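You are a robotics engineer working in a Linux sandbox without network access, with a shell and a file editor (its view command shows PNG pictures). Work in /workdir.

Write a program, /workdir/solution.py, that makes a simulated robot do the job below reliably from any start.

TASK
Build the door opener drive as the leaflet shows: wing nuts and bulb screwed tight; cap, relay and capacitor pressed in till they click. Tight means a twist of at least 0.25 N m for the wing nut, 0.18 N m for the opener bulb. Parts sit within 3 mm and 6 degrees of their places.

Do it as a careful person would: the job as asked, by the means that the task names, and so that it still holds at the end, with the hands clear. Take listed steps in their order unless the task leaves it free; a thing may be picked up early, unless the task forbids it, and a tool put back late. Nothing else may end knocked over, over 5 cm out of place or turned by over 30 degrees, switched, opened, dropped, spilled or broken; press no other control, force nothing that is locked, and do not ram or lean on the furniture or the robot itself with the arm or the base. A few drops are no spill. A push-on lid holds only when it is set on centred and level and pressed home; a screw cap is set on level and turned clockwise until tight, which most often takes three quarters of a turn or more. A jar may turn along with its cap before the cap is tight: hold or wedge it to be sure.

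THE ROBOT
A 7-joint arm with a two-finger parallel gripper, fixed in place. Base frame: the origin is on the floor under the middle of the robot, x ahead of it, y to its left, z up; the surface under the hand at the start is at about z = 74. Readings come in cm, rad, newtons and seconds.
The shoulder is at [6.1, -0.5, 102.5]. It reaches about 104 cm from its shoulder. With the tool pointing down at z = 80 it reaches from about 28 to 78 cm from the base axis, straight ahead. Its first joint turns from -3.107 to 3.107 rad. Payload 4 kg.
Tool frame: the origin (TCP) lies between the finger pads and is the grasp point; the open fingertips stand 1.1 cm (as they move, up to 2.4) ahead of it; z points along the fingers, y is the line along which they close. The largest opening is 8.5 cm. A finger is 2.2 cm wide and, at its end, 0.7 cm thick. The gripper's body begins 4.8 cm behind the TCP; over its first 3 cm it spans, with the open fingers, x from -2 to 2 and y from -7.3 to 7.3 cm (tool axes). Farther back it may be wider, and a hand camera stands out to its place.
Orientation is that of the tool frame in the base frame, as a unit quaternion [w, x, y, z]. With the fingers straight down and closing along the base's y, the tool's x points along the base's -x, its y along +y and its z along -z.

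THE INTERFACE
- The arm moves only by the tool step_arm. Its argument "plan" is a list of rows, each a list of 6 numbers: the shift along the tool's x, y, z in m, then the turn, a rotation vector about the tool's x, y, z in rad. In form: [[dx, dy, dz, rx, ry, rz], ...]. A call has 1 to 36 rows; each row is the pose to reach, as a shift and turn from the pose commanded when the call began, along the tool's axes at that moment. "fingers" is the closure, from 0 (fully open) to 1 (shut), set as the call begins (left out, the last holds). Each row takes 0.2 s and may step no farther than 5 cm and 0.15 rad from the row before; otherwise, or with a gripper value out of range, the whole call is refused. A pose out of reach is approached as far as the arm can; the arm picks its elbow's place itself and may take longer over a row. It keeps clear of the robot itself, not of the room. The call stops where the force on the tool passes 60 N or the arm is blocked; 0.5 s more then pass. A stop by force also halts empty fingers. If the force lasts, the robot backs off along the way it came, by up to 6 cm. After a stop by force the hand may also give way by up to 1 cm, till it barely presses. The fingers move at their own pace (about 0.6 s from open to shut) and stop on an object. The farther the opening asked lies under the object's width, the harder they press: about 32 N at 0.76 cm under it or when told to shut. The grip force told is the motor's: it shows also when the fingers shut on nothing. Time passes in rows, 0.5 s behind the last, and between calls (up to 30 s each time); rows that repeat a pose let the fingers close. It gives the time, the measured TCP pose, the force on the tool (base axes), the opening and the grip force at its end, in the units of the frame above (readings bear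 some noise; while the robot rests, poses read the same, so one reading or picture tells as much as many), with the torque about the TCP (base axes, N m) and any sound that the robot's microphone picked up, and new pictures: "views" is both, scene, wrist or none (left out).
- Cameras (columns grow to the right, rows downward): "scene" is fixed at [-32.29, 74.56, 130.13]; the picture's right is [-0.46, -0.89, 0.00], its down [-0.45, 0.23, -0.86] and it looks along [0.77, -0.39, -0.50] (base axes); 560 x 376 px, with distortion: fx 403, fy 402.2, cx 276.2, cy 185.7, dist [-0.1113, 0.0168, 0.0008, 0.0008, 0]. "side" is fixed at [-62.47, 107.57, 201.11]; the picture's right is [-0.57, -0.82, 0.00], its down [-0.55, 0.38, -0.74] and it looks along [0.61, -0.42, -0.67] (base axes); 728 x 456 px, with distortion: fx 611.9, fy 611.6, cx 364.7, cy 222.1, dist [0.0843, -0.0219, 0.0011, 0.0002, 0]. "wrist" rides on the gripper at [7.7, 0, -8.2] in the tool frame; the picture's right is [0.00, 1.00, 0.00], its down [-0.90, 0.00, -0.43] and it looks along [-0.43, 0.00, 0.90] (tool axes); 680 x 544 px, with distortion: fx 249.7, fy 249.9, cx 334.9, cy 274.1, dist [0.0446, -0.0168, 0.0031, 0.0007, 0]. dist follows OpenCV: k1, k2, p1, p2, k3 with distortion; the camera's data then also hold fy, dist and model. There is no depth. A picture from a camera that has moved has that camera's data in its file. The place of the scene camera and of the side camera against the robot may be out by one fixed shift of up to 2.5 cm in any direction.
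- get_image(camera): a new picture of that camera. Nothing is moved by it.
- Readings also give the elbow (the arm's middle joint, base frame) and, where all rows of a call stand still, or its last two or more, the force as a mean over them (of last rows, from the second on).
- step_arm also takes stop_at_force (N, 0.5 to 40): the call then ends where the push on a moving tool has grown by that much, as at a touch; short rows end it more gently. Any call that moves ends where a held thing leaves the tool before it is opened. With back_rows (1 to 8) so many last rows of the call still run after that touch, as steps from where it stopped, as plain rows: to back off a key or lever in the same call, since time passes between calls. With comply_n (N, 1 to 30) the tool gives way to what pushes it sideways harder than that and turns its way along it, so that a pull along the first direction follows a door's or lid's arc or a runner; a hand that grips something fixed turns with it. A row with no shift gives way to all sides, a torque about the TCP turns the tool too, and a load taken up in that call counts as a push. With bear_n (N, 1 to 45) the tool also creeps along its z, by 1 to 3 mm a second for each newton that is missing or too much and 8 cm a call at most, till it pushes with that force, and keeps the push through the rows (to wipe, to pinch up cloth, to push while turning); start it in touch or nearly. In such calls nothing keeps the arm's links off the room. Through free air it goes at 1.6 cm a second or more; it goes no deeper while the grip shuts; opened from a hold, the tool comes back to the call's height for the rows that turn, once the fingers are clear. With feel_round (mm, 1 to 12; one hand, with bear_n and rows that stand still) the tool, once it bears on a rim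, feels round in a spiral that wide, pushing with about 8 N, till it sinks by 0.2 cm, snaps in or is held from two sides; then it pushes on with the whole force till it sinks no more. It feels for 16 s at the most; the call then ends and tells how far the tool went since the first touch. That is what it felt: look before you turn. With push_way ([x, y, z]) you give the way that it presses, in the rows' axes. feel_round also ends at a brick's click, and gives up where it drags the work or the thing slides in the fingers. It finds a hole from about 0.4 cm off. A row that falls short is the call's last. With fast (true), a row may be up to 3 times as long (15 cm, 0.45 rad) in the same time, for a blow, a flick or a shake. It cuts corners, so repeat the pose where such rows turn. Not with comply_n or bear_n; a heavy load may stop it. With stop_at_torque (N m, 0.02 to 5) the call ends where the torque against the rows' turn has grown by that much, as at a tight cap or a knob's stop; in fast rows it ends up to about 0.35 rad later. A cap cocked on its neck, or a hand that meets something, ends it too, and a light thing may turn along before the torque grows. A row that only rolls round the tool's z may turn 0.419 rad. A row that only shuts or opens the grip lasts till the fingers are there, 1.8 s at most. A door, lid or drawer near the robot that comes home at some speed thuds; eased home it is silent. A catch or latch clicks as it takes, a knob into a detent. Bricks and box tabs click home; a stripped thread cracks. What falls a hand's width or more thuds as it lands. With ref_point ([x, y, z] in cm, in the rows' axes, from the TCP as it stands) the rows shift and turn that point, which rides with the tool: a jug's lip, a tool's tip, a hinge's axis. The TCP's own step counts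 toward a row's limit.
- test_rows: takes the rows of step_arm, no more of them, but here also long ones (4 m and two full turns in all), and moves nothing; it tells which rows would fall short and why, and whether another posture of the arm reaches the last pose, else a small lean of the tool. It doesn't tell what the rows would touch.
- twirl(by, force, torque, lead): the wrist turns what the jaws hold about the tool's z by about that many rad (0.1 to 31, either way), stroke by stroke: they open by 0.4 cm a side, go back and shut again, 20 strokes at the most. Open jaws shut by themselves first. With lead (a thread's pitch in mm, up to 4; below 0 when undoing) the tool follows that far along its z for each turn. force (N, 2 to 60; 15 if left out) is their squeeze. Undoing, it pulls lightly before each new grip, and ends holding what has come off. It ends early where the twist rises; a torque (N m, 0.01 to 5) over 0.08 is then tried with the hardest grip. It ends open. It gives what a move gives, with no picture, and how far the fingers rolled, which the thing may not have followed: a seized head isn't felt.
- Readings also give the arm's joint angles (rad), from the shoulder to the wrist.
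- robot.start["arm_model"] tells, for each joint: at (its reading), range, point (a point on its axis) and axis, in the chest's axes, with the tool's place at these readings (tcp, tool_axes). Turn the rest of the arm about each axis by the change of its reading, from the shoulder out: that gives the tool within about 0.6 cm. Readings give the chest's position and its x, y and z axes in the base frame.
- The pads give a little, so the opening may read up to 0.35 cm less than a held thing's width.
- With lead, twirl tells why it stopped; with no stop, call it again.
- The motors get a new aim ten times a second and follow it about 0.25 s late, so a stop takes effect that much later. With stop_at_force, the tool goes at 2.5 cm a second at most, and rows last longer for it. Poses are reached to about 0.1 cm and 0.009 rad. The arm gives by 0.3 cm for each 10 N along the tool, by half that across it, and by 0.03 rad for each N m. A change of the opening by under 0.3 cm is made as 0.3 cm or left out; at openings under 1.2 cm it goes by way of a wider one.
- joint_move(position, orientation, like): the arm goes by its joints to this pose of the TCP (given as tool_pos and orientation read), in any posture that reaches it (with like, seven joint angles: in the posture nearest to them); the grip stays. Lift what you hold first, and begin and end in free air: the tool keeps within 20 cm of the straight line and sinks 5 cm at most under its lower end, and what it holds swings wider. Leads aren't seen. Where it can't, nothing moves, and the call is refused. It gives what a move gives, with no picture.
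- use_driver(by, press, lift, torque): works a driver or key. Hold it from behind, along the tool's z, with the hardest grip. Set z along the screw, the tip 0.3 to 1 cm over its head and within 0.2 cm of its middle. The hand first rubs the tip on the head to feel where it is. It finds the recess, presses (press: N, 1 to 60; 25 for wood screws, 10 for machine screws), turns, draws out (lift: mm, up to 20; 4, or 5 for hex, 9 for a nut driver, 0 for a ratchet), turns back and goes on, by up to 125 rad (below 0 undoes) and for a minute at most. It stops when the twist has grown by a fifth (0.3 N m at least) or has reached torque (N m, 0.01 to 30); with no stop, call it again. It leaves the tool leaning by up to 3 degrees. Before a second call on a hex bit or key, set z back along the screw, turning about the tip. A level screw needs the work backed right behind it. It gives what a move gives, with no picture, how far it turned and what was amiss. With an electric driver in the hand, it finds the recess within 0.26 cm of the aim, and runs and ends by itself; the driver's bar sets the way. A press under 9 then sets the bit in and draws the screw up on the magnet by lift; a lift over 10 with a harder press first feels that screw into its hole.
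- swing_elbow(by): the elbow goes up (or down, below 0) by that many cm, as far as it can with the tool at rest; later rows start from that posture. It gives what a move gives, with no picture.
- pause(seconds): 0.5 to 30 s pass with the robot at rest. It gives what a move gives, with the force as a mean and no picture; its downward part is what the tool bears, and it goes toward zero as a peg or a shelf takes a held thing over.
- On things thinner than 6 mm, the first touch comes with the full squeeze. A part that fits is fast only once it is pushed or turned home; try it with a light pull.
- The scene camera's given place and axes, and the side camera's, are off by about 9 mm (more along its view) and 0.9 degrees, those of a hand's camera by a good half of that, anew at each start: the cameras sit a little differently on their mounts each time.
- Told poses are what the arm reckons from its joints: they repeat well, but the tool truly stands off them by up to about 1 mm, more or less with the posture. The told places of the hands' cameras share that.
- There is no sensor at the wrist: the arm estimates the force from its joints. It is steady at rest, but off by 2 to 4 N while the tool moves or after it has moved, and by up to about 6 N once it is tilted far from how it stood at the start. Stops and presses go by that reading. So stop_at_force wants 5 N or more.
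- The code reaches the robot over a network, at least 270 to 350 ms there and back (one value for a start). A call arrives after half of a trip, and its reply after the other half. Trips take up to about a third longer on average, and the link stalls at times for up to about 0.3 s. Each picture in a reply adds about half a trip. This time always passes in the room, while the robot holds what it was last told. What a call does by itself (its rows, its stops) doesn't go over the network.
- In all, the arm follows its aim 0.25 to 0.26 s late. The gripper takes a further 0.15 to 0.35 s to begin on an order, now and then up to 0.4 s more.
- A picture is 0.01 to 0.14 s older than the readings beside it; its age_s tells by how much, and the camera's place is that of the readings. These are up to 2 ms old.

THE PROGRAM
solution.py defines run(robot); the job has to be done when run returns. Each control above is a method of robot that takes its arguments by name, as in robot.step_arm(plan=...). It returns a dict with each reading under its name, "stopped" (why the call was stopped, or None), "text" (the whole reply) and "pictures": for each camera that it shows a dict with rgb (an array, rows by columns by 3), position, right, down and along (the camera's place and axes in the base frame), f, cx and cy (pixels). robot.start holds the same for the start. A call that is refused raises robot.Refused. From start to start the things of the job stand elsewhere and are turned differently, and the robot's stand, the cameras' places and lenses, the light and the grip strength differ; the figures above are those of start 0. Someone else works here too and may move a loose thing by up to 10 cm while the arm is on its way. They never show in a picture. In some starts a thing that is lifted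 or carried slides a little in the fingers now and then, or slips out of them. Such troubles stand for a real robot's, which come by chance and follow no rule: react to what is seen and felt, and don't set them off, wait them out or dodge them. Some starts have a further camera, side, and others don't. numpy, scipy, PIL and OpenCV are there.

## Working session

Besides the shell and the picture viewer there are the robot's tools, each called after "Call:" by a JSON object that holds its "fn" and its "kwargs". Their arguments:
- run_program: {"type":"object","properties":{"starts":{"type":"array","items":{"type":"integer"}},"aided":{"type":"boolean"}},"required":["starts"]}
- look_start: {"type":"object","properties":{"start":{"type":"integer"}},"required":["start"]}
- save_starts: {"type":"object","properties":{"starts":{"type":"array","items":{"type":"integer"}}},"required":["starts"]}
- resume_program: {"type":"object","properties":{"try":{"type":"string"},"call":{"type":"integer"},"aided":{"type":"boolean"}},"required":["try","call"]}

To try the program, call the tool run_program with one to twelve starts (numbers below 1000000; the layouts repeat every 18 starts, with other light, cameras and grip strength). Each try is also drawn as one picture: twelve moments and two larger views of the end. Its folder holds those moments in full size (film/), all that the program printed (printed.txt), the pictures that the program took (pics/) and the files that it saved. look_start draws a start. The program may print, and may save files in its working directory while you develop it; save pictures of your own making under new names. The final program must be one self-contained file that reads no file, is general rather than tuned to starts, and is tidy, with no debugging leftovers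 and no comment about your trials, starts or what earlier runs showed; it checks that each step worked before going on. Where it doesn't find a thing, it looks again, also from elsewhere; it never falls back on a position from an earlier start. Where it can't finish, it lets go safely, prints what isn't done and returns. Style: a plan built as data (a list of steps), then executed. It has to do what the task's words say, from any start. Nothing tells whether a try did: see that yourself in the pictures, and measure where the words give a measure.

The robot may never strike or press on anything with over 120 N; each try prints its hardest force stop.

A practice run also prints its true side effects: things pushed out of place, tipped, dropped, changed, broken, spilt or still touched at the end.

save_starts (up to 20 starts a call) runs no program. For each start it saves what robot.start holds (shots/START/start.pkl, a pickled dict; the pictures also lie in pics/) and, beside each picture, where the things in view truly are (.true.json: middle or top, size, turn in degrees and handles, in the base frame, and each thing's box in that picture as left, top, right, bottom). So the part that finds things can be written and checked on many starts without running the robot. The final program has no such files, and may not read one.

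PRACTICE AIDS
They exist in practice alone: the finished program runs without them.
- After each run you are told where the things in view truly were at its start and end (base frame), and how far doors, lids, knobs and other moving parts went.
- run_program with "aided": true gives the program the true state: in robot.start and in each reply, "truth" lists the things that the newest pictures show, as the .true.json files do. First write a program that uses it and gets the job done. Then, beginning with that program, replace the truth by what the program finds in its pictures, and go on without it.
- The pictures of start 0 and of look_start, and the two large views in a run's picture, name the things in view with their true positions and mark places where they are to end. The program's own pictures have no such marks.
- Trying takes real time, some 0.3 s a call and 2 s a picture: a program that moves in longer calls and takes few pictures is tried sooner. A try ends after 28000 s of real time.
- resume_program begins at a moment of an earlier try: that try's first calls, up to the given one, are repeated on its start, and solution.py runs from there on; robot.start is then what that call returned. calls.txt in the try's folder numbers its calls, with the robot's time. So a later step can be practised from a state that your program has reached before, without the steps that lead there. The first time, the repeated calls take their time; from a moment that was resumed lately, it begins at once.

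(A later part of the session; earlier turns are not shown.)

```bash
cd /workdir; cat src/f_arm.py src/g_room.py src/h_grasp.py
```

```text
# ------------------------------------------------------------------------------------------ moving

class Arm:
    """Sends moves and keeps the latest reading. Moves are reckoned from the measured pose."""

    def __init__(self, robot):
        self.robot = robot
        self.clicked = False  # whether a click has been heard since this was last reset
        self.read(robot.start)

    def read(self, reading):
        w, x, y, z = reading["orientation"]
        self.reading = reading
        self.tool = pose(reading["tool_pos"], Rotation.from_quat([x, y, z, w]).as_rotvec())
        self.joints = np.array(reading["joint angles"])
        self.opening = min(reading["width"], FULL_OPENING)
        self.stopped = reading.get("stopped")
        self.clicked |= bool(re.search(r"heard:.*(snap|click)", reading.get("text", "")))
        if "left the tool" in (self.stopped or ""):
            raise Setback("the part has slipped out of the fingers")

    def rows(self, poses, **options):
        """Follows the poses; returns True if a stop ended the move."""
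        for done in range(0, len(poses), 36):
            start = poses[done - 1] if done else self.tool
            steps = [inv(start) @ place for place in poses[done:done + 36]]
            plan = [[*map(float, step[:3, 3] / 100), *map(float, turn_of(step))] for step in steps]
            self.read(self.robot.step_arm(plan=plan, **options))
            if self.stopped:
                return True
        return False

    def line(self, goal, step=3.0, turn=0.1, **options):
        """Goes straight to a pose, in rows of at most the given length and turn."""
        change = inv(self.tool) @ goal
        offset, spin = change[:3, 3], turn_of(change)
        count = int(max(norm(offset) / step, norm(spin) / turn)) + 1
        return self.rows([self.tool @ pose(offset * k / count, spin * k / count)
                          for k in range(1, count + 1)], **options)

    def jaws(self, opening):
        self.rows([self.tool], fingers=float(np.clip(1 - opening / FULL_OPENING, 0, 1)))

    def roll(self, angle, advance=0.0, **options):
        """Turns about the tool's z, clockwise as the hand sees it, while advancing along it."""
        count = int(abs(angle) / 0.3) + 1
        return self.rows([self.tool @ pose(advance * k / count * UP, angle * k / count * UP)
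                          for k in range(1, count + 1)], **options)

    def swing(self, joints, splits=3):
        """Goes along the straight line in joint space, in shorter hops where a long one is refused."""
        goal = tool_poses(joints)[0]
        x, y, z, w = Rotation.from_matrix(goal[:3, :3]).as_quat().tolist()
        try:
            self.read(self.robot.joint_move(position=goal[:3, 3].tolist(), orientation=[w, x, y, z],
                                            like=joints.tolist()))
        except self.robot.Refused as refusal:
            if splits:
                self.swing((self.joints + joints) / 2, splits - 1)
                self.swing(joints, splits - 1)
            elif distance(self.tool, goal) < 12 and norm(turn_of(inv(self.tool) @ goal)) < 0.8:
                self.line(goal)
            else:
                raise Setback("the arm cannot get there") from refusal
        if self.stopped:
            raise Setback(f"the arm was stopped on its way: {self.stopped}")


# ----------------------------------------------------------------------------------- keeping clear

FINGER_MARGIN, BODY_MARGIN, TRAVEL_MARGIN = 0.12, 0.45, 1.3


class Obstacles:
    """The table, the robot's own stand and some things, to keep the hand clear of."""

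    def __init__(self, table, things, leeway=0.0):
        self.onto_table = inv(table.place)
        self.leeway = leeway  # how far the hand may brush against them
        clouds = [moved(table.place, [(x, 0, 0) for x in np.arange(-70, 70, 0.7)])]
        for thing in things:
            cloud = moved(thing.place, thing.shape.cloud)
            clouds.append(cloud - 0.8 * thing.place[:3, 1] + 0.5 * UP if thing.kind == "leaflet" else cloud)
        self.points = np.vstack(clouds).astype(np.float32)

    def gaps(self, place, boxes):
        """For boxes given in a frame, the distance of each from the nearest obstacle, up to 4 cm."""
        points = moved(inv(place), self.points)
        near = ((points > boxes.min(axis=(0, 1)) - 4) & (points < boxes.max(axis=(0, 1)) + 4)).all(axis=1)
        tips = moved(place, corners(boxes))
        _, inward, height = np.moveaxis(moved(self.onto_table, tips), -1, 0)
        own_foot = norm(tips[..., :2], axis=-1) < np.where((height < 8) | (tips[..., 0] < 0), 23, 12)
        return np.minimum(np.minimum(box_gaps(boxes, points[near]), 4),
                          np.where(own_foot, -1, np.maximum(height, -inward)).min(axis=1))

    def slack(self, tool, opening, load=None):
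        """How much more room the hand, and a load given in the tool's frame, have than they need."""
        gaps = self.gaps(tool, hand_boxes(opening))
        slack = min(gaps[:4].min() - FINGER_MARGIN, gaps[4:].min() - BODY_MARGIN)
        if load:
            slack = min(slack, self.gaps(tool @ load.place, load.shape.box)[0])
        return slack + self.leeway

    def clear(self, tools, opening, load=None, margin=0.0):
        return all(self.slack(tool, opening, load) > margin for tool in tools)


def between(start, goal, count):
    """Evenly spaced poses on the straight way to the goal, which is the last of them."""
    change = inv(start) @ goal
    return [start @ pose(change[:3, 3] * k / count, turn_of(change) * k / count) for k in range(1, count + 1)]


def nearest_posture(tool, joints):
    options = postures(tool, [*SWIVELS, joints[2]])
    return min(options, key=lambda option: abs(option - joints).sum(), default=None)


def route(obstacles, start, joints, goal, like, opening, load):
    """A clear way between two poses: how far to rise first, and the posture to swing to before coming down."""
    rises = (0, 3, 6, 10, 15, 22)
    for first_rise, last_rise in sorted(itertools.product(rises, rises), key=lambda pair: pair[0] + 1.1 * pair[1]):
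        top, over = (within_reach(shift(z=rise) @ end) if rise else end for rise, end in ((first_rise, start), (last_rise, goal)))
        leave, arrive = nearest_posture(top, joints) if first_rise else joints, nearest_posture(over, like)
        if leave is None or arrive is None:
            continue
        count = int((abs(arrive - leave) @ (8, 8, 4, 6, 3, 4, 2)) * 3) + 3
        shares = np.linspace(0, 1, count)[np.argsort(np.arange(count) * 0.618 % 1), None]
        if (obstacles.clear(tool_poses(leave + (arrive - leave) * shares), opening, load, TRAVEL_MARGIN)
                and obstacles.clear(between(over, goal, last_rise // 2), opening, load)
                and obstacles.clear(between(start, top, first_rise // 2)[1:], opening, load, -0.3)):
            return top if first_rise else None, arrive
    raise Setback("there is no clear way")


# --------------------------------------------------------------------------------- choosing a grasp

PAD = 1.1  # half a finger's width
HOVER = 6.5  # how far off the hand waits before it goes to a thing
LINE_OF_SIGHT = unit(np.array([-7.7, 0.0, 9.2]))  # from the wrist camera to the fingertips
LET_FALL = 0.15  # how far over the table a thing may be let go


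@dataclass
class Stance:
    """The hand at a thing: the poses of both, the posture and opening to come with, and what it all costs."""
    cost: float
    place: np.ndarray
    tool: np.ndarray
    joints: np.ndarray
    opening: float


@dataclass
class Transfer:
    """A thing's way from one site to another in a single grasp."""
    grip: Grip
    pick: Stance
    put: Stance
    cost: float
    to_seat: bool


@cache
def grasps(kind, grip):
    """The tool's poses in the thing's frame and their costs: for each way to close and lean, several depths and sides."""
    folds = 1 if grip.turned[0] else KINDS[kind].folds or grip.sides
    depths = [*np.linspace(grip.depth, 0 if grip.depth < 0.6 else 0.15, 5), grip.depth + 0.3]
    fingers, body = np.split(hand_boxes(grip.width), [4])
    fingers[0::2, 1, 1], fingers[1::2, 0, 1] = 9, -9
    poses, costs = [], []
    for turn, pitch in itertools.product(circle(grip.sides)[:grip.sides // folds], circle(48)):
        axes = pose((0, 0, grip.height), grip.turned) @ about_z(turn) @ about_y(pi + pitch)
        cloud = moved(inv(axes), SHAPES[kind].cloud)
        end_on = 25 * max(abs(axes[2, :3] @ LINE_OF_SIGHT) - 0.85, 0) * (SHAPES[kind].box[0, 1, 2] > 5)
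        jutting = cloud[abs(cloud[:, 1]) > grip.width / 2 + 0.12]
        for depth, side in itertools.product(depths, grip.slide * np.array([0, -0.5, 0.5, -1, 1])):
            offset = np.array([side, 0, depth - fingertip(grip.width)])
            fits = box_gaps(fingers + offset, jutting).min() > 0.17 and box_gaps(body[:5] + offset, cloud[::3]).min() > 0
            poses.append(axes @ shift(*offset))
            costs.append(1.5 * abs(depth / grip.depth - 1) + 0.9 * abs(side) + end_on if fits else np.inf)
    return np.array(poses).reshape(-1, 4, 4), np.array(costs)


def hover_over(tool):
    """Where the hand waits and looks before it goes to a pose."""
    return within_reach(shift(*HOVER * unit(UP - tool[:3, 2])) @ tool, 71.5)


class Site:
    """A pose at which a thing is to be picked up or put down, and the ways in which the hand can be there."""

    def __init__(self, kind, place, obstacles, most_lean=100, rise=None, screwed=False, near=None, shunned=()):
        spins = 24 if screwed else KINDS[kind].folds or 24
        self.places = np.array([place @ about_z(spin) for spin in circle(spins)])
        self.kind, self.obstacles, self.most_lean = kind, obstacles, radians(most_lean)
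        self.rise = rise  # of the way in, where that has to be vertical
        self.screwed = screwed  # whether the wrist should have room to turn clockwise
        self.near = near  # a posture to stay near to
        self.shunned = shunned  # tool poses that have been tried in vain
        self.least_costs = cache(lambda grip: self.rough_costs(grip, grasps(kind, grip)[0]).min(axis=0))
        self.stance_of = cache(lambda grip, index: self.stance(grip, grasps(kind, grip)[0][index]))

    def rough_costs(self, grip, poses):
        """What each grasp costs at least, for each way of turning the thing; infinite where it is plainly no good."""
        tools = self.places[:, None] @ poses
        across, sideways, along, height = np.moveaxis(self.obstacles.onto_table[2] @ tools, -1, 0)
        lean = np.arccos(np.clip(-along, -1, 1))
        tips = height + along * fingertip(grip.width) - PAD * abs(across) - (grip.width / 2 + 1.1) * abs(sideways)
        reach = norm(tools[..., :3, 3] - HAND_LENGTH * tools[..., :3, 2] - SHOULDER, axis=-1)
        fine = (lean < self.most_lean + 0.01) & (tips > 0.17) & (abs(sideways) < 0.55) & (reach < 71.8) & (reach > 27)
        fine &= (lean < 1.2) | (self.obstacles.onto_table[1] @ tools @ (0, 0, -6, 1) < 0)
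        costs = 1.7 * lean * (1 + lean) + 4 * abs(sideways) + 0.3 * np.maximum(reach - 68, 0)
        for tool in self.shunned:
            costs += 3 * (norm((tools - tool)[..., :3, :3], axis=(-2, -1)) < 0.45)
        return np.where(fine, costs, np.inf)

    def stance(self, grip, grasp):
        """The best way for the hand to be here with a grasp, or None."""
        rough, best = self.rough_costs(grip, grasp[None])[:, 0], None
        for spin in np.argsort(rough)[:np.isfinite(rough).sum()]:
            tool = self.places[spin] @ grasp
            joints = postures(tool)
            costs = rough[spin] + strain(joints) + 0.5 * self.screwed * np.maximum(0.6 - joints[:, 6], 0)
            if self.near is not None:
                costs += 0.25 * abs(joints - self.near).sum(axis=1)
            for spare in (2.0, 1.2, 0.7) if len(joints) else ():
                cost, opening = costs.min() + 0.5 * (2.0 - spare), min(max(grip.width, 1.2) + spare, FULL_OPENING)
                if best and cost >= best.cost:
                    break
                if self.approachable(tool, joints[costs.argmin()], opening):
                    best = Stance(cost, self.places[spin], tool, joints[costs.argmin()], opening)
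        return best

    def approachable(self, tool, joints, opening):
        above = hover_over(tool) if self.rise is None else shift(z=self.rise) @ tool
        if norm(wrist_of(above)) > 72 or not self.obstacles.clear([tool, *between(tool, above, 4)], opening):
            return False
        posture = nearest_posture(above, joints)
        return posture is not None and abs(posture - joints).max() < 1.2


def transfer(grips, source, target, budget=np.inf):
    """The best way to carry a thing from one site to another in a single grasp, or None."""
    best = None
    for grip in grips:
        costs, puts = grasps(source.kind, grip)[1], target.least_costs(grip)
        bounds = costs + source.least_costs(grip) + puts
        for index in np.argsort(bounds):
            if bounds[index] >= budget:
                break
            pick = source.stance_of(grip, index)
            put = pick and costs[index] + pick.cost + puts[index] < budget and target.stance_of(grip, index)
            if put and costs[index] + pick.cost + put.cost < budget:
                best = Transfer(grip, pick, put, costs[index] + pick.cost + put.cost, target.rise is not None)
                budget = best.cost - 0.1
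    return best


def free_spots(table, obstacles, radius, near):
    """Places on the table with room round them, the handiest first."""
    grid = level_grid(table.place, (-60, 60), (radius + 4, 45), 2.5).reshape(-1, 3)
    inner = obstacles.points[moved(obstacles.onto_table, obstacles.points)[:, 1] > 0.1]
    room = cKDTree(inner[:, :2]).query(grid[:, :2])[0] - radius
    awkward = 0.5 * abs(norm((grid - SHOULDER)[:, :2], axis=1) - 52) + 0.1 * norm(grid - near, axis=1) - np.minimum(room, 7)
    spots = []
    for spot in grid[room > 2][np.argsort(awkward[room > 2])]:
        if all(norm(spot - other) > 7 for other in spots):
            spots.append(spot)
    return spots[:8]


def resting_places(thing, table, obstacles):
    """Groups of free poses on the table for a thing, those in which it is most nearly upright first."""
    traits = KINDS[thing.kind]
    rests = {*traits.rests[:2]} if thing.kind == "board" else {*traits.rests}
    rests |= set() if thing.kind in ("bulb", "board", "shaft") else {*tipped(0)}
    spots = free_spots(table, obstacles, thing.shape.radius, thing.middle)
    for up, spot in itertools.product(sorted(rests, key=lambda up: -up[2]), spots):
        yield [shift(*spot) @ about_z(yaw) @ resting(thing.kind, up)
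               for yaw in (traits.facings(up)[::2] if traits.folds or up[2] < 0.999 else [0])]


def waystations(thing, table, obstacles):
    """Groups of poses in which a thing might be put down to be taken anew, the best group first."""
    if thing.kind == "board":
        # Lying flat, it can be taken the way that it is fitted only from beyond the table's edge.
        flat = resting(thing.kind, max(KINDS[thing.kind].rests[:2], key=lambda up: thing.place[2, :3] @ up))
        outward = about_z(-pi / 2 - np.arctan2(flat[1, 2], flat[0, 2])) @ flat
        for turns in ((0,), (-20, 20), (-40, 40)):
            yield [table.place @ shift(x, 5.3 + abs(turn) / 40) @ about_z(radians(turn)) @ outward
                   for x in range(-60, 61, 5) for turn in turns]
    yield from (group for group in resting_places(thing, table, obstacles) if group[0][2, 2] > thing.place[2, 2] - 0.2)


def plan_transfer(thing, source, seat, table, fussy):
    """The next carry on a thing's way to its seat, or None. A fussy plan avoids an awkward direct one."""
    grips, obstacles = KINDS[thing.kind].grips, source.obstacles
    direct = transfer(grips[:1], source, seat)
    if direct and (direct.cost < 7 or not fussy):
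        return direct
    halfway = None
    for group in waystations(thing, table, obstacles):
        best, budget = None, direct.cost + 3 if direct else np.inf
        for place in group:
            if box_gaps(thing.shape.box, moved(inv(place), obstacles.points))[0] < 0.8:
                continue
            onward = transfer(grips[:1], Site(thing.kind, place, obstacles), seat, budget)
            nearer = norm((thing.middle - SHOULDER)[:2]) > 72 or place[2, 2] > thing.place[2, 2] + 0.3
            if onward or (nearer and not halfway and not direct):
                station = Site(thing.kind, shift(z=LET_FALL) @ place, obstacles, 62)
                carry = transfer(grips, source, station, budget - onward.cost if onward else np.inf)
                if carry and onward:
                    best, budget = carry, carry.cost + onward.cost - 0.1
                halfway = halfway or carry
        if best:
            return best
    return direct or halfway
```

```bash
cd /workdir; cat src/i_bench.py src/k_plan.py
```

```text
# --------------------------------------------------------------------------- knowing where things are

# Pictures to take, in the chassis's frame: the point looked at, the camera's place, and the
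# directions (in degrees) in which the picture's top may lie.
OVERVIEWS = [((x, y), (0.9 * x, y - 2, 36), (-90, 90)) for x, y in ((0, -5), (30, -10), (42, 2), (28, 18), (-28, 16), (-32, -6))]
LEAFLET_VIEWS = [((x, 24), (x, 6, 38), (90,)) for x in (-12, 12)]
CLOSE_VIEWS = [((0, 0), (0, -14, 25), (-90,)), ((0, 0), (-10, -2, 27), (180,)),
               ((0, 0), (0, 3, 27), (90,)), ((0, 0), (10, -2, 27), (0,))]
FURTHER_VIEWS = [((x, y), (0.9 * x, y - 8, 32), (90,)) for x, y in ((36, 30), (54, -4), (0, 14), (-36, 30), (-52, -4))]

# What lies about, the most striking first, so that the plainer things are sought among fewer.
INVENTORY = ["board", "gear", "bulb", "capacitor", "relay", "cap", "bearing", "bearing", "bridge", "jig", "stand",
             "sprocket", "nut", "nut", "spacer"]
KEYED = ("gear", "sprocket")  # these sit on the shaft's hexagon
FOUND = 0.5  # the least merit of a match that is believed


class Bench:
    """What is known about the things on the table, and the moving and looking that it comes from."""

    def __init__(self, arm):
        self.arm = arm
        self.lens = inv(arm.tool) @ View(arm.robot.start["pictures"]["wrist"]).told
        self.mount = np.eye(4)
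        self.table = Thing("table", shift(y=-200, z=TABLE_HEIGHT))
        self.chassis = None
        self.loose = []
        self.fitted = {}  # by step, in the chassis's frame
        self.load = None  # in the tool's frame

    def built(self, but=None):
        """The chassis and the parts in it."""
        parts = [Thing("floor", np.eye(4)), *(part for step, part in self.fitted.items() if step != but)]
        return [self.chassis, *(part.carried(self.chassis.place) for part in parts)] if self.chassis else []

    def things(self, but=None):
        return self.built(but) + [thing for thing in self.loose if thing is not but]

    def seat(self, step):
        """The pose to which the hand has to bring a step's part."""
        shafts = [part for part in self.fitted.values() if part.kind == "shaft" and step.kind in KEYED]
        return self.chassis.place @ shift(*step.spot, step.set_down) @ about_z(sum(yaw_of(shaft.place) for shaft in shafts))

    def held(self):
        return [self.load.carried(self.arm.tool)] if self.load else []

    def obstacles(self, but=None, leeway=0.0):
        return Obstacles(self.table, self.things(but), leeway)

    def travel(self, goal, like):
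        """Takes the hand, and what it holds, to a pose and to the posture nearest to the given one."""
        arm, obstacles = self.arm, self.obstacles()
        posture = nearest_posture(goal, like)
        near = posture is not None and abs(posture - arm.joints).max() < 0.5
        if not (near and obstacles.clear(between(arm.tool, goal, 12), arm.opening, self.load, 0.5)):
            top, arrival = route(obstacles, arm.tool, arm.joints, goal, like, arm.opening, self.load)
            if top is not None:
                arm.line(top)
            arm.swing(arrival)
        if arm.line(goal):
            raise Setback(f"the arm was stopped: {arm.stopped}")

    def look(self):
        """A view from where the hand is, with its colours taken against the table's."""
        arm = self.arm
        arm.rows([arm.tool], views="wrist")
        view = View(arm.reading["pictures"]["wrist"], self.mount, Thing(hand_outline(arm.opening), arm.tool))
        self.balance(view)
        return view

    def balance(self, view):
        bare = view.colours[::4, ::4][view.cover(self.things() + self.held(), self.table)[::4, ::4] > 0]
        if len(bare):
            view.colours -= np.median(bare, axis=0)

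    def look_at(self, target, eye, sides=circle(12)):
        """A view of a point from the eye's place, or from as near to it as the arm gets."""
        obstacles, inward = self.obstacles(), unit((SHOULDER - eye) * (1, 1, 0))
        for pull in range(0, 45, 2):
            at, options = eye + pull * inward, []
            for side in sides:
                tool = frame(at, target - at, -heading(side)) @ about_x(-0.35) @ inv(self.lens)
                if norm(wrist_of(tool)) < 70.5 and obstacles.slack(tool, self.arm.opening, self.load) > 2:
                    options += [(strain(joints)[0] + 0.15 * abs(joints - self.arm.joints).sum(), tool, joints)
                                for joints in postures(tool)]
            if options:
                self.travel(*min(options, key=first)[1:])
                return self.look()
        raise Setback("there is no place to look from")

    def tour(self, stations):
        place = self.chassis.place
        return [self.look_at(moved(place, (*target, 0)), moved(place, eye), yaw_of(place) + np.radians(sides))
                for target, eye, sides in stations]

    def table_top(self):
        return level_grid(self.table.place, (-66, 66), (1, 60))

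    def ground_under(self, points):
        """The points brought down onto the table, or onto the chassis's floor where they are over it."""
        points, size = np.array(points, float), SHAPES["floor"].box[0, 1]
        inside = (abs(moved(inv(self.chassis.place), points)[..., :2]) < size[:2]).all(axis=-1)
        points[..., 2] = TABLE_HEIGHT + size[2] * inside
        return points

    def layers(self, views, others):
        """For each view its colours, with the chassis's bare floor made to look like the table, and which pixels count."""
        layers, floor = {}, Thing("floor", self.chassis.place)
        for view in views:
            free = view.cover([thing for thing in others if thing.kind != "floor"], self.table)
            layers[view], inside = np.dstack([view.colours, free]), (free > 0) & view.onto(floor)
            if inside.any():
                bare = norm((view.colours - np.median(view.colours[inside], axis=0)) / (0.33, 0.22, 0.08), axis=2) < 1
                layers[view][inside & bare, :3] = COLOURS["table"][:3]
        return layers

    def find_chassis(self, views):
        """Finds the chassis roughly in the views, then looks at the likeliest places from above."""
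        grid, yaws = level_grid(shift(z=TABLE_HEIGHT + 1), (-30, 100), (-95, 95), 1.0), circle(72)[:36]
        scores = sum(np.maximum(pattern_scores("chassis", [view], (), grid, yaws), 0) for view in views)
        for _ in range(6):
            spot = best_cell(scores, grid, yaws)[:3, 3]
            scores[:, norm(grid - spot, axis=2) < 14] = 0
            view = self.look_at(spot, spot + 41 * UP)
            near = level_grid(shift(*spot), (-35, 35), (-35, 35))
            rough = shift(z=-1) @ best_cell(pattern_scores("chassis", [view], (), near, yaws), near, yaws)
            fits = [refine(Thing("chassis", rough @ about_z(turn)), [view], UNSURE, reaches=(9, 6, 4, 3, 2))
                    for turn in (0, pi)]
            merit, chassis = max(((edge_match(fit, [view]), fit) for fit in fits), key=first)
            note("chassis", merit, [edge_match(fit, [view]) for fit in fits])
            if merit > FOUND:
                self.chassis = Thing("chassis", shift(*chassis.place[:2, 3], TABLE_HEIGHT) @ about_z(yaw_of(chassis.place)))
                return
        raise Setback("the chassis cannot be found")

    def find_furniture(self, kind, views, grid, yaws):
        rough = best_cell(pattern_scores(kind, views, self.things(), grid, yaws), grid, yaws)
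        thing = refine(Thing(kind, rough), views, FLAT, blockers=[self.chassis], reaches=(8, 5, 3, 2))
        note(kind, edge_match(thing, views, [self.chassis]))
        return thing

    def survey(self):
        """Finds the chassis, calibrates the camera on it, and finds all else round it."""
        hand = Thing(hand_outline(self.arm.opening), self.arm.tool)
        self.find_chassis([View(picture, hand=hand) for picture in self.arm.robot.start["pictures"].values()])
        self.table = Thing("table", self.chassis.place @ shift(y=-20))
        wide_views, close_views = self.tour(OVERVIEWS + LEAFLET_VIEWS), self.tour(CLOSE_VIEWS)
        views = wide_views + close_views
        self.chassis, self.mount = calibrate(self.chassis, views)
        note("calibrated", [edge_match(self.chassis, [view]) for view in views])
        if min(edge_match(self.chassis, [view]) for view in close_views) < FOUND:
            raise Setback("the camera cannot be calibrated")
        self.table = self.find_furniture("table", wide_views, level_grid(self.chassis.place, (-100, 100), (-45, 45)),
                                         np.radians(np.arange(-12, 13, 2)))
        self.loose = [self.find_furniture("leaflet", wide_views, level_grid(self.chassis.place, (-45, 45), (10, 50)),
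                                          np.radians(np.arange(-45, 46, 2.5)))]
        missing = self.find(INVENTORY, views, self.table_top())
        if missing:
            self.find(missing, views + self.tour(FURTHER_VIEWS), self.table_top())
        for thing in list(self.loose):
            if thing.kind == "stand":
                self.loose.append(Thing("shaft", thing.place @ shift(z=0.5)))
            elif thing.kind == "bridge" and thing.place[2, 3] > TABLE_HEIGHT + 0.5:
                self.loose.append(Thing("rest", shift(*thing.place[:2, 3], TABLE_HEIGHT) @ about_z(yaw_of(thing.place))))

    def find(self, kinds, views, grid, least=FOUND):
        """Searches the views for things of the given kinds over a grid; returns the kinds that are not there."""
        layers, missing = self.layers(views, self.things()), []
        for kind in kinds:
            merit, thing = search(kind, layers, self.things(), self.ground_under(grid))
            note("find", kind, merit, thing)
            if merit < least:
                missing.append(kind)
                continue
            self.loose.append(thing)
            for view, layer in layers.items():
                layer[..., 3] *= view.cover([thing])
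        return missing

    def find_again(self, kind, spot):
        """Looks for a thing that has gone from a spot: first round that spot, then all over the table."""
        ground = np.array([*spot[:2], TABLE_HEIGHT])
        aside = self.table.place[:3, 0]
        views = [self.look_at(ground, ground + 30 * UP + 7 * way * aside) for way in (-1, 1)]
        if not self.find([kind], views, level_grid(shift(*ground), (-18, 18), (-18, 18))):
            return self.loose[-1]
        for stations, least in ((OVERVIEWS, FOUND + 0.1), (CLOSE_VIEWS + FURTHER_VIEWS, FOUND)):
            views += self.tour(stations)
            if not self.find([kind], views, self.table_top(), least):
                return self.loose[-1]
        raise Setback(f"the {kind} cannot be found")

    def sight(self, thing, view):
        """Finds a loose thing anew in a view from close by; returns it as it is now."""
        others, traits = self.things(thing), KINDS[thing.kind]
        self.loose.remove(thing)
        if thing.kind == "shaft" and tilt_of(thing.place) < 0.3:
            stand = next(other for other in others if other.kind == "stand")
            slide = refine(stand, [view], FLAT, blockers=[thing], reaches=(9, 6, 4, 2)).place @ inv(stand.place)
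            seen = shaft_as_seen(thing.carried(slide), view, others)
            merit = edge_match(seen, [view], others) + 0.15  # its sides mirror what is round it
        else:
            layers = self.layers([view], others)
            merit, seen = settle([thing], layers, others, 1.2)
            if traits.spread == FLAT or merit < FOUND:
                guesses = [thing, *lying_at(thing.kind, self.ground_under(thing.middle))]
                merit, seen = max((merit + 0.02, seen), settle(guesses, layers, others, 1.6), key=first)
            if thing.kind in KEYED and tilt_of(seen.place) < 0.1:
                seen = refine(best_spin(seen, [view], others), [view], FLAT, blockers=others, reaches=(2, 1.5))
            elif thing.views and (traits.spread != FLAT or tilt_of(thing.place) > 1):
                # One view tells little about a lean, so earlier ones count too unless this one speaks against them.
                unmoved = refine(thing, [view, *thing.views], traits.spread, blockers=others)
                unmoved = refine(unmoved, [view], SLID, blockers=others, reaches=(2, 1.5))
                if edge_match(unmoved, [view], others) > 0.9 * edge_match(seen, [view], others):
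                    seen = unmoved
        note("sight", thing.kind, merit, seen, view)
        if merit < FOUND:
            raise Setback(f"the {thing.kind} is no longer where it was")
        self.loose.append(seen)
        return seen

    def sight_chassis(self, view):
        """Corrects the chassis's pose from a view; finds it anew and raises a setback if it has gone."""
        blockers = self.built()[2:] + self.held()
        chassis = refine(self.chassis, [view], FLAT, blockers=blockers)
        merit = edge_match(chassis, [view], blockers)
        note("chassis", merit, (inv(self.chassis.place) @ chassis.place)[:2, 3], np.degrees(yaw_of(inv(self.chassis.place) @ chassis.place)))
        if merit < 0.3:
            spot = self.chassis.place[:3, 3]
            self.find_chassis([self.look_at(spot, spot + 41 * UP)])
            raise Setback("the chassis has been moved")
        self.chassis = chassis

    def sight_load(self, view):
        """Corrects the pose of the thing in the fingers from a view; returns whether it is seen there."""
        tool = self.arm.tool
        pads = tool @ shift(z=fingertip(self.arm.opening) - 0.5)
        seen = in_hand_as_seen(self.held()[0], view, pads)
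        note("load", edge_match(seen, [view]), seen, view, inv(pads) @ seen.place @ inv(self.held()[0].place) @ pads)
        if not is_there(seen, view):
            return False
        self.load = seen.carried(inv(tool))
        return True

    def sight_fitted(self, step):
        """Measures a part in its seat; raises a setback if it is not there."""
        view = self.look()
        self.sight_chassis(view)
        for earlier, part in self.fitted.items():
            if part.kind == "shaft" and step.spot == BOSS and step.kind != "cap":
                shaft = shaft_as_seen(part.carried(self.chassis.place), view, self.built(earlier))
                self.fitted[earlier] = shaft.carried(inv(self.chassis.place))
                note("shaft", shaft)
        thing, others = self.fitted[step].carried(self.chassis.place), self.built(step)
        if step.kind != "shaft":
            thing = refine(thing, [view], SEATED, blockers=others, reaches=(2, 1.5, 1.5))
        self.fitted[step] = thing.carried(inv(self.chassis.place))
        note("fitted", step, edge_match(thing, [view], others), thing, view, self.fitted[step].place[:3, 3] - (*step.spot, step.home))
        if not is_there(thing, view, others):
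            del self.fitted[step]
            raise Setback(f"the {step.kind} is not seen in its seat")


# ----------------------------------------------------------------------------------------- the plan

@dataclass(frozen=True)
class Press:
    """The part is pushed in till it clicks."""
    held: float  # the push, in N, while it is still in the fingers


@dataclass(frozen=True)
class Screw:
    """The part is turned clockwise till it is tight."""
    pitch: float
    opening: float  # of the jaws while they go back for the next stroke
    most_strokes: int


@dataclass(frozen=True)
class Step:
    """A part and its place in the chassis's frame. Heights are those of the part's lower end."""
    name: str
    kind: str
    spot: tuple
    entry: float  # where it first meets what takes it
    set_down: float  # where the hand has to bring it
    home: float  # where it ends up
    lean: float = 16  # how far, in degrees, the hand may lean as it sets the part in
    fastening: Press | Screw | None = None

    @property
    def screwed(self):
        return isinstance(self.fastening, Screw)

    @property
    def folds(self):
        """In how many ways of facing the part goes in; 0 for any."""
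        return 0 if self.screwed else KINDS[self.kind].folds


NUT_THREAD, BULB_THREAD = Screw(0.125, 4.8, 15), Screw(0.36, 6.2, 12)

PLAN = [
    Step("lower bearing", "bearing", BOSS, 1.95, 0.75, 0.75),
    Step("shaft", "shaft", BOSS, 2.8, 0.4, 0.4, 50),
    Step("gear", "gear", BOSS, 12.3, 3.7, 2.85),
    Step("spacer", "spacer", BOSS, 12.3, 6.05, 6.05),
    Step("bridge", "bridge", BOSS, 12.3, 7.8, 7.8, 40),
    Step("left wing nut", "nut", STUDS[0], 9.3, 9.05, 8.55, 0, NUT_THREAD),
    Step("right wing nut", "nut", STUDS[1], 9.3, 9.05, 8.55, 0, NUT_THREAD),
    Step("upper bearing", "bearing", BOSS, 12.3, 7.33, 7.33),
    Step("sprocket", "sprocket", BOSS, 12.3, 9.45, 9.45),
    Step("cap", "cap", BOSS, 12.3, 11.2, 11.2, 8, Press(18)),
    Step("board", "board", GUIDES, 4.1, 0.42, 0.42),
    Step("bulb", "bulb", LAMP_SOCKET, 3.3, 2.3, 1.2, 46, BULB_THREAD),
    Step("capacitor", "capacitor", CAPACITOR_CLIP, 2.4, 0.5, 0.4, 46, Press(8)),
    Step("relay", "relay", RELAY_SOCKET, 1.6, 1.0, 1.0, 8, Press(22)),
]
```

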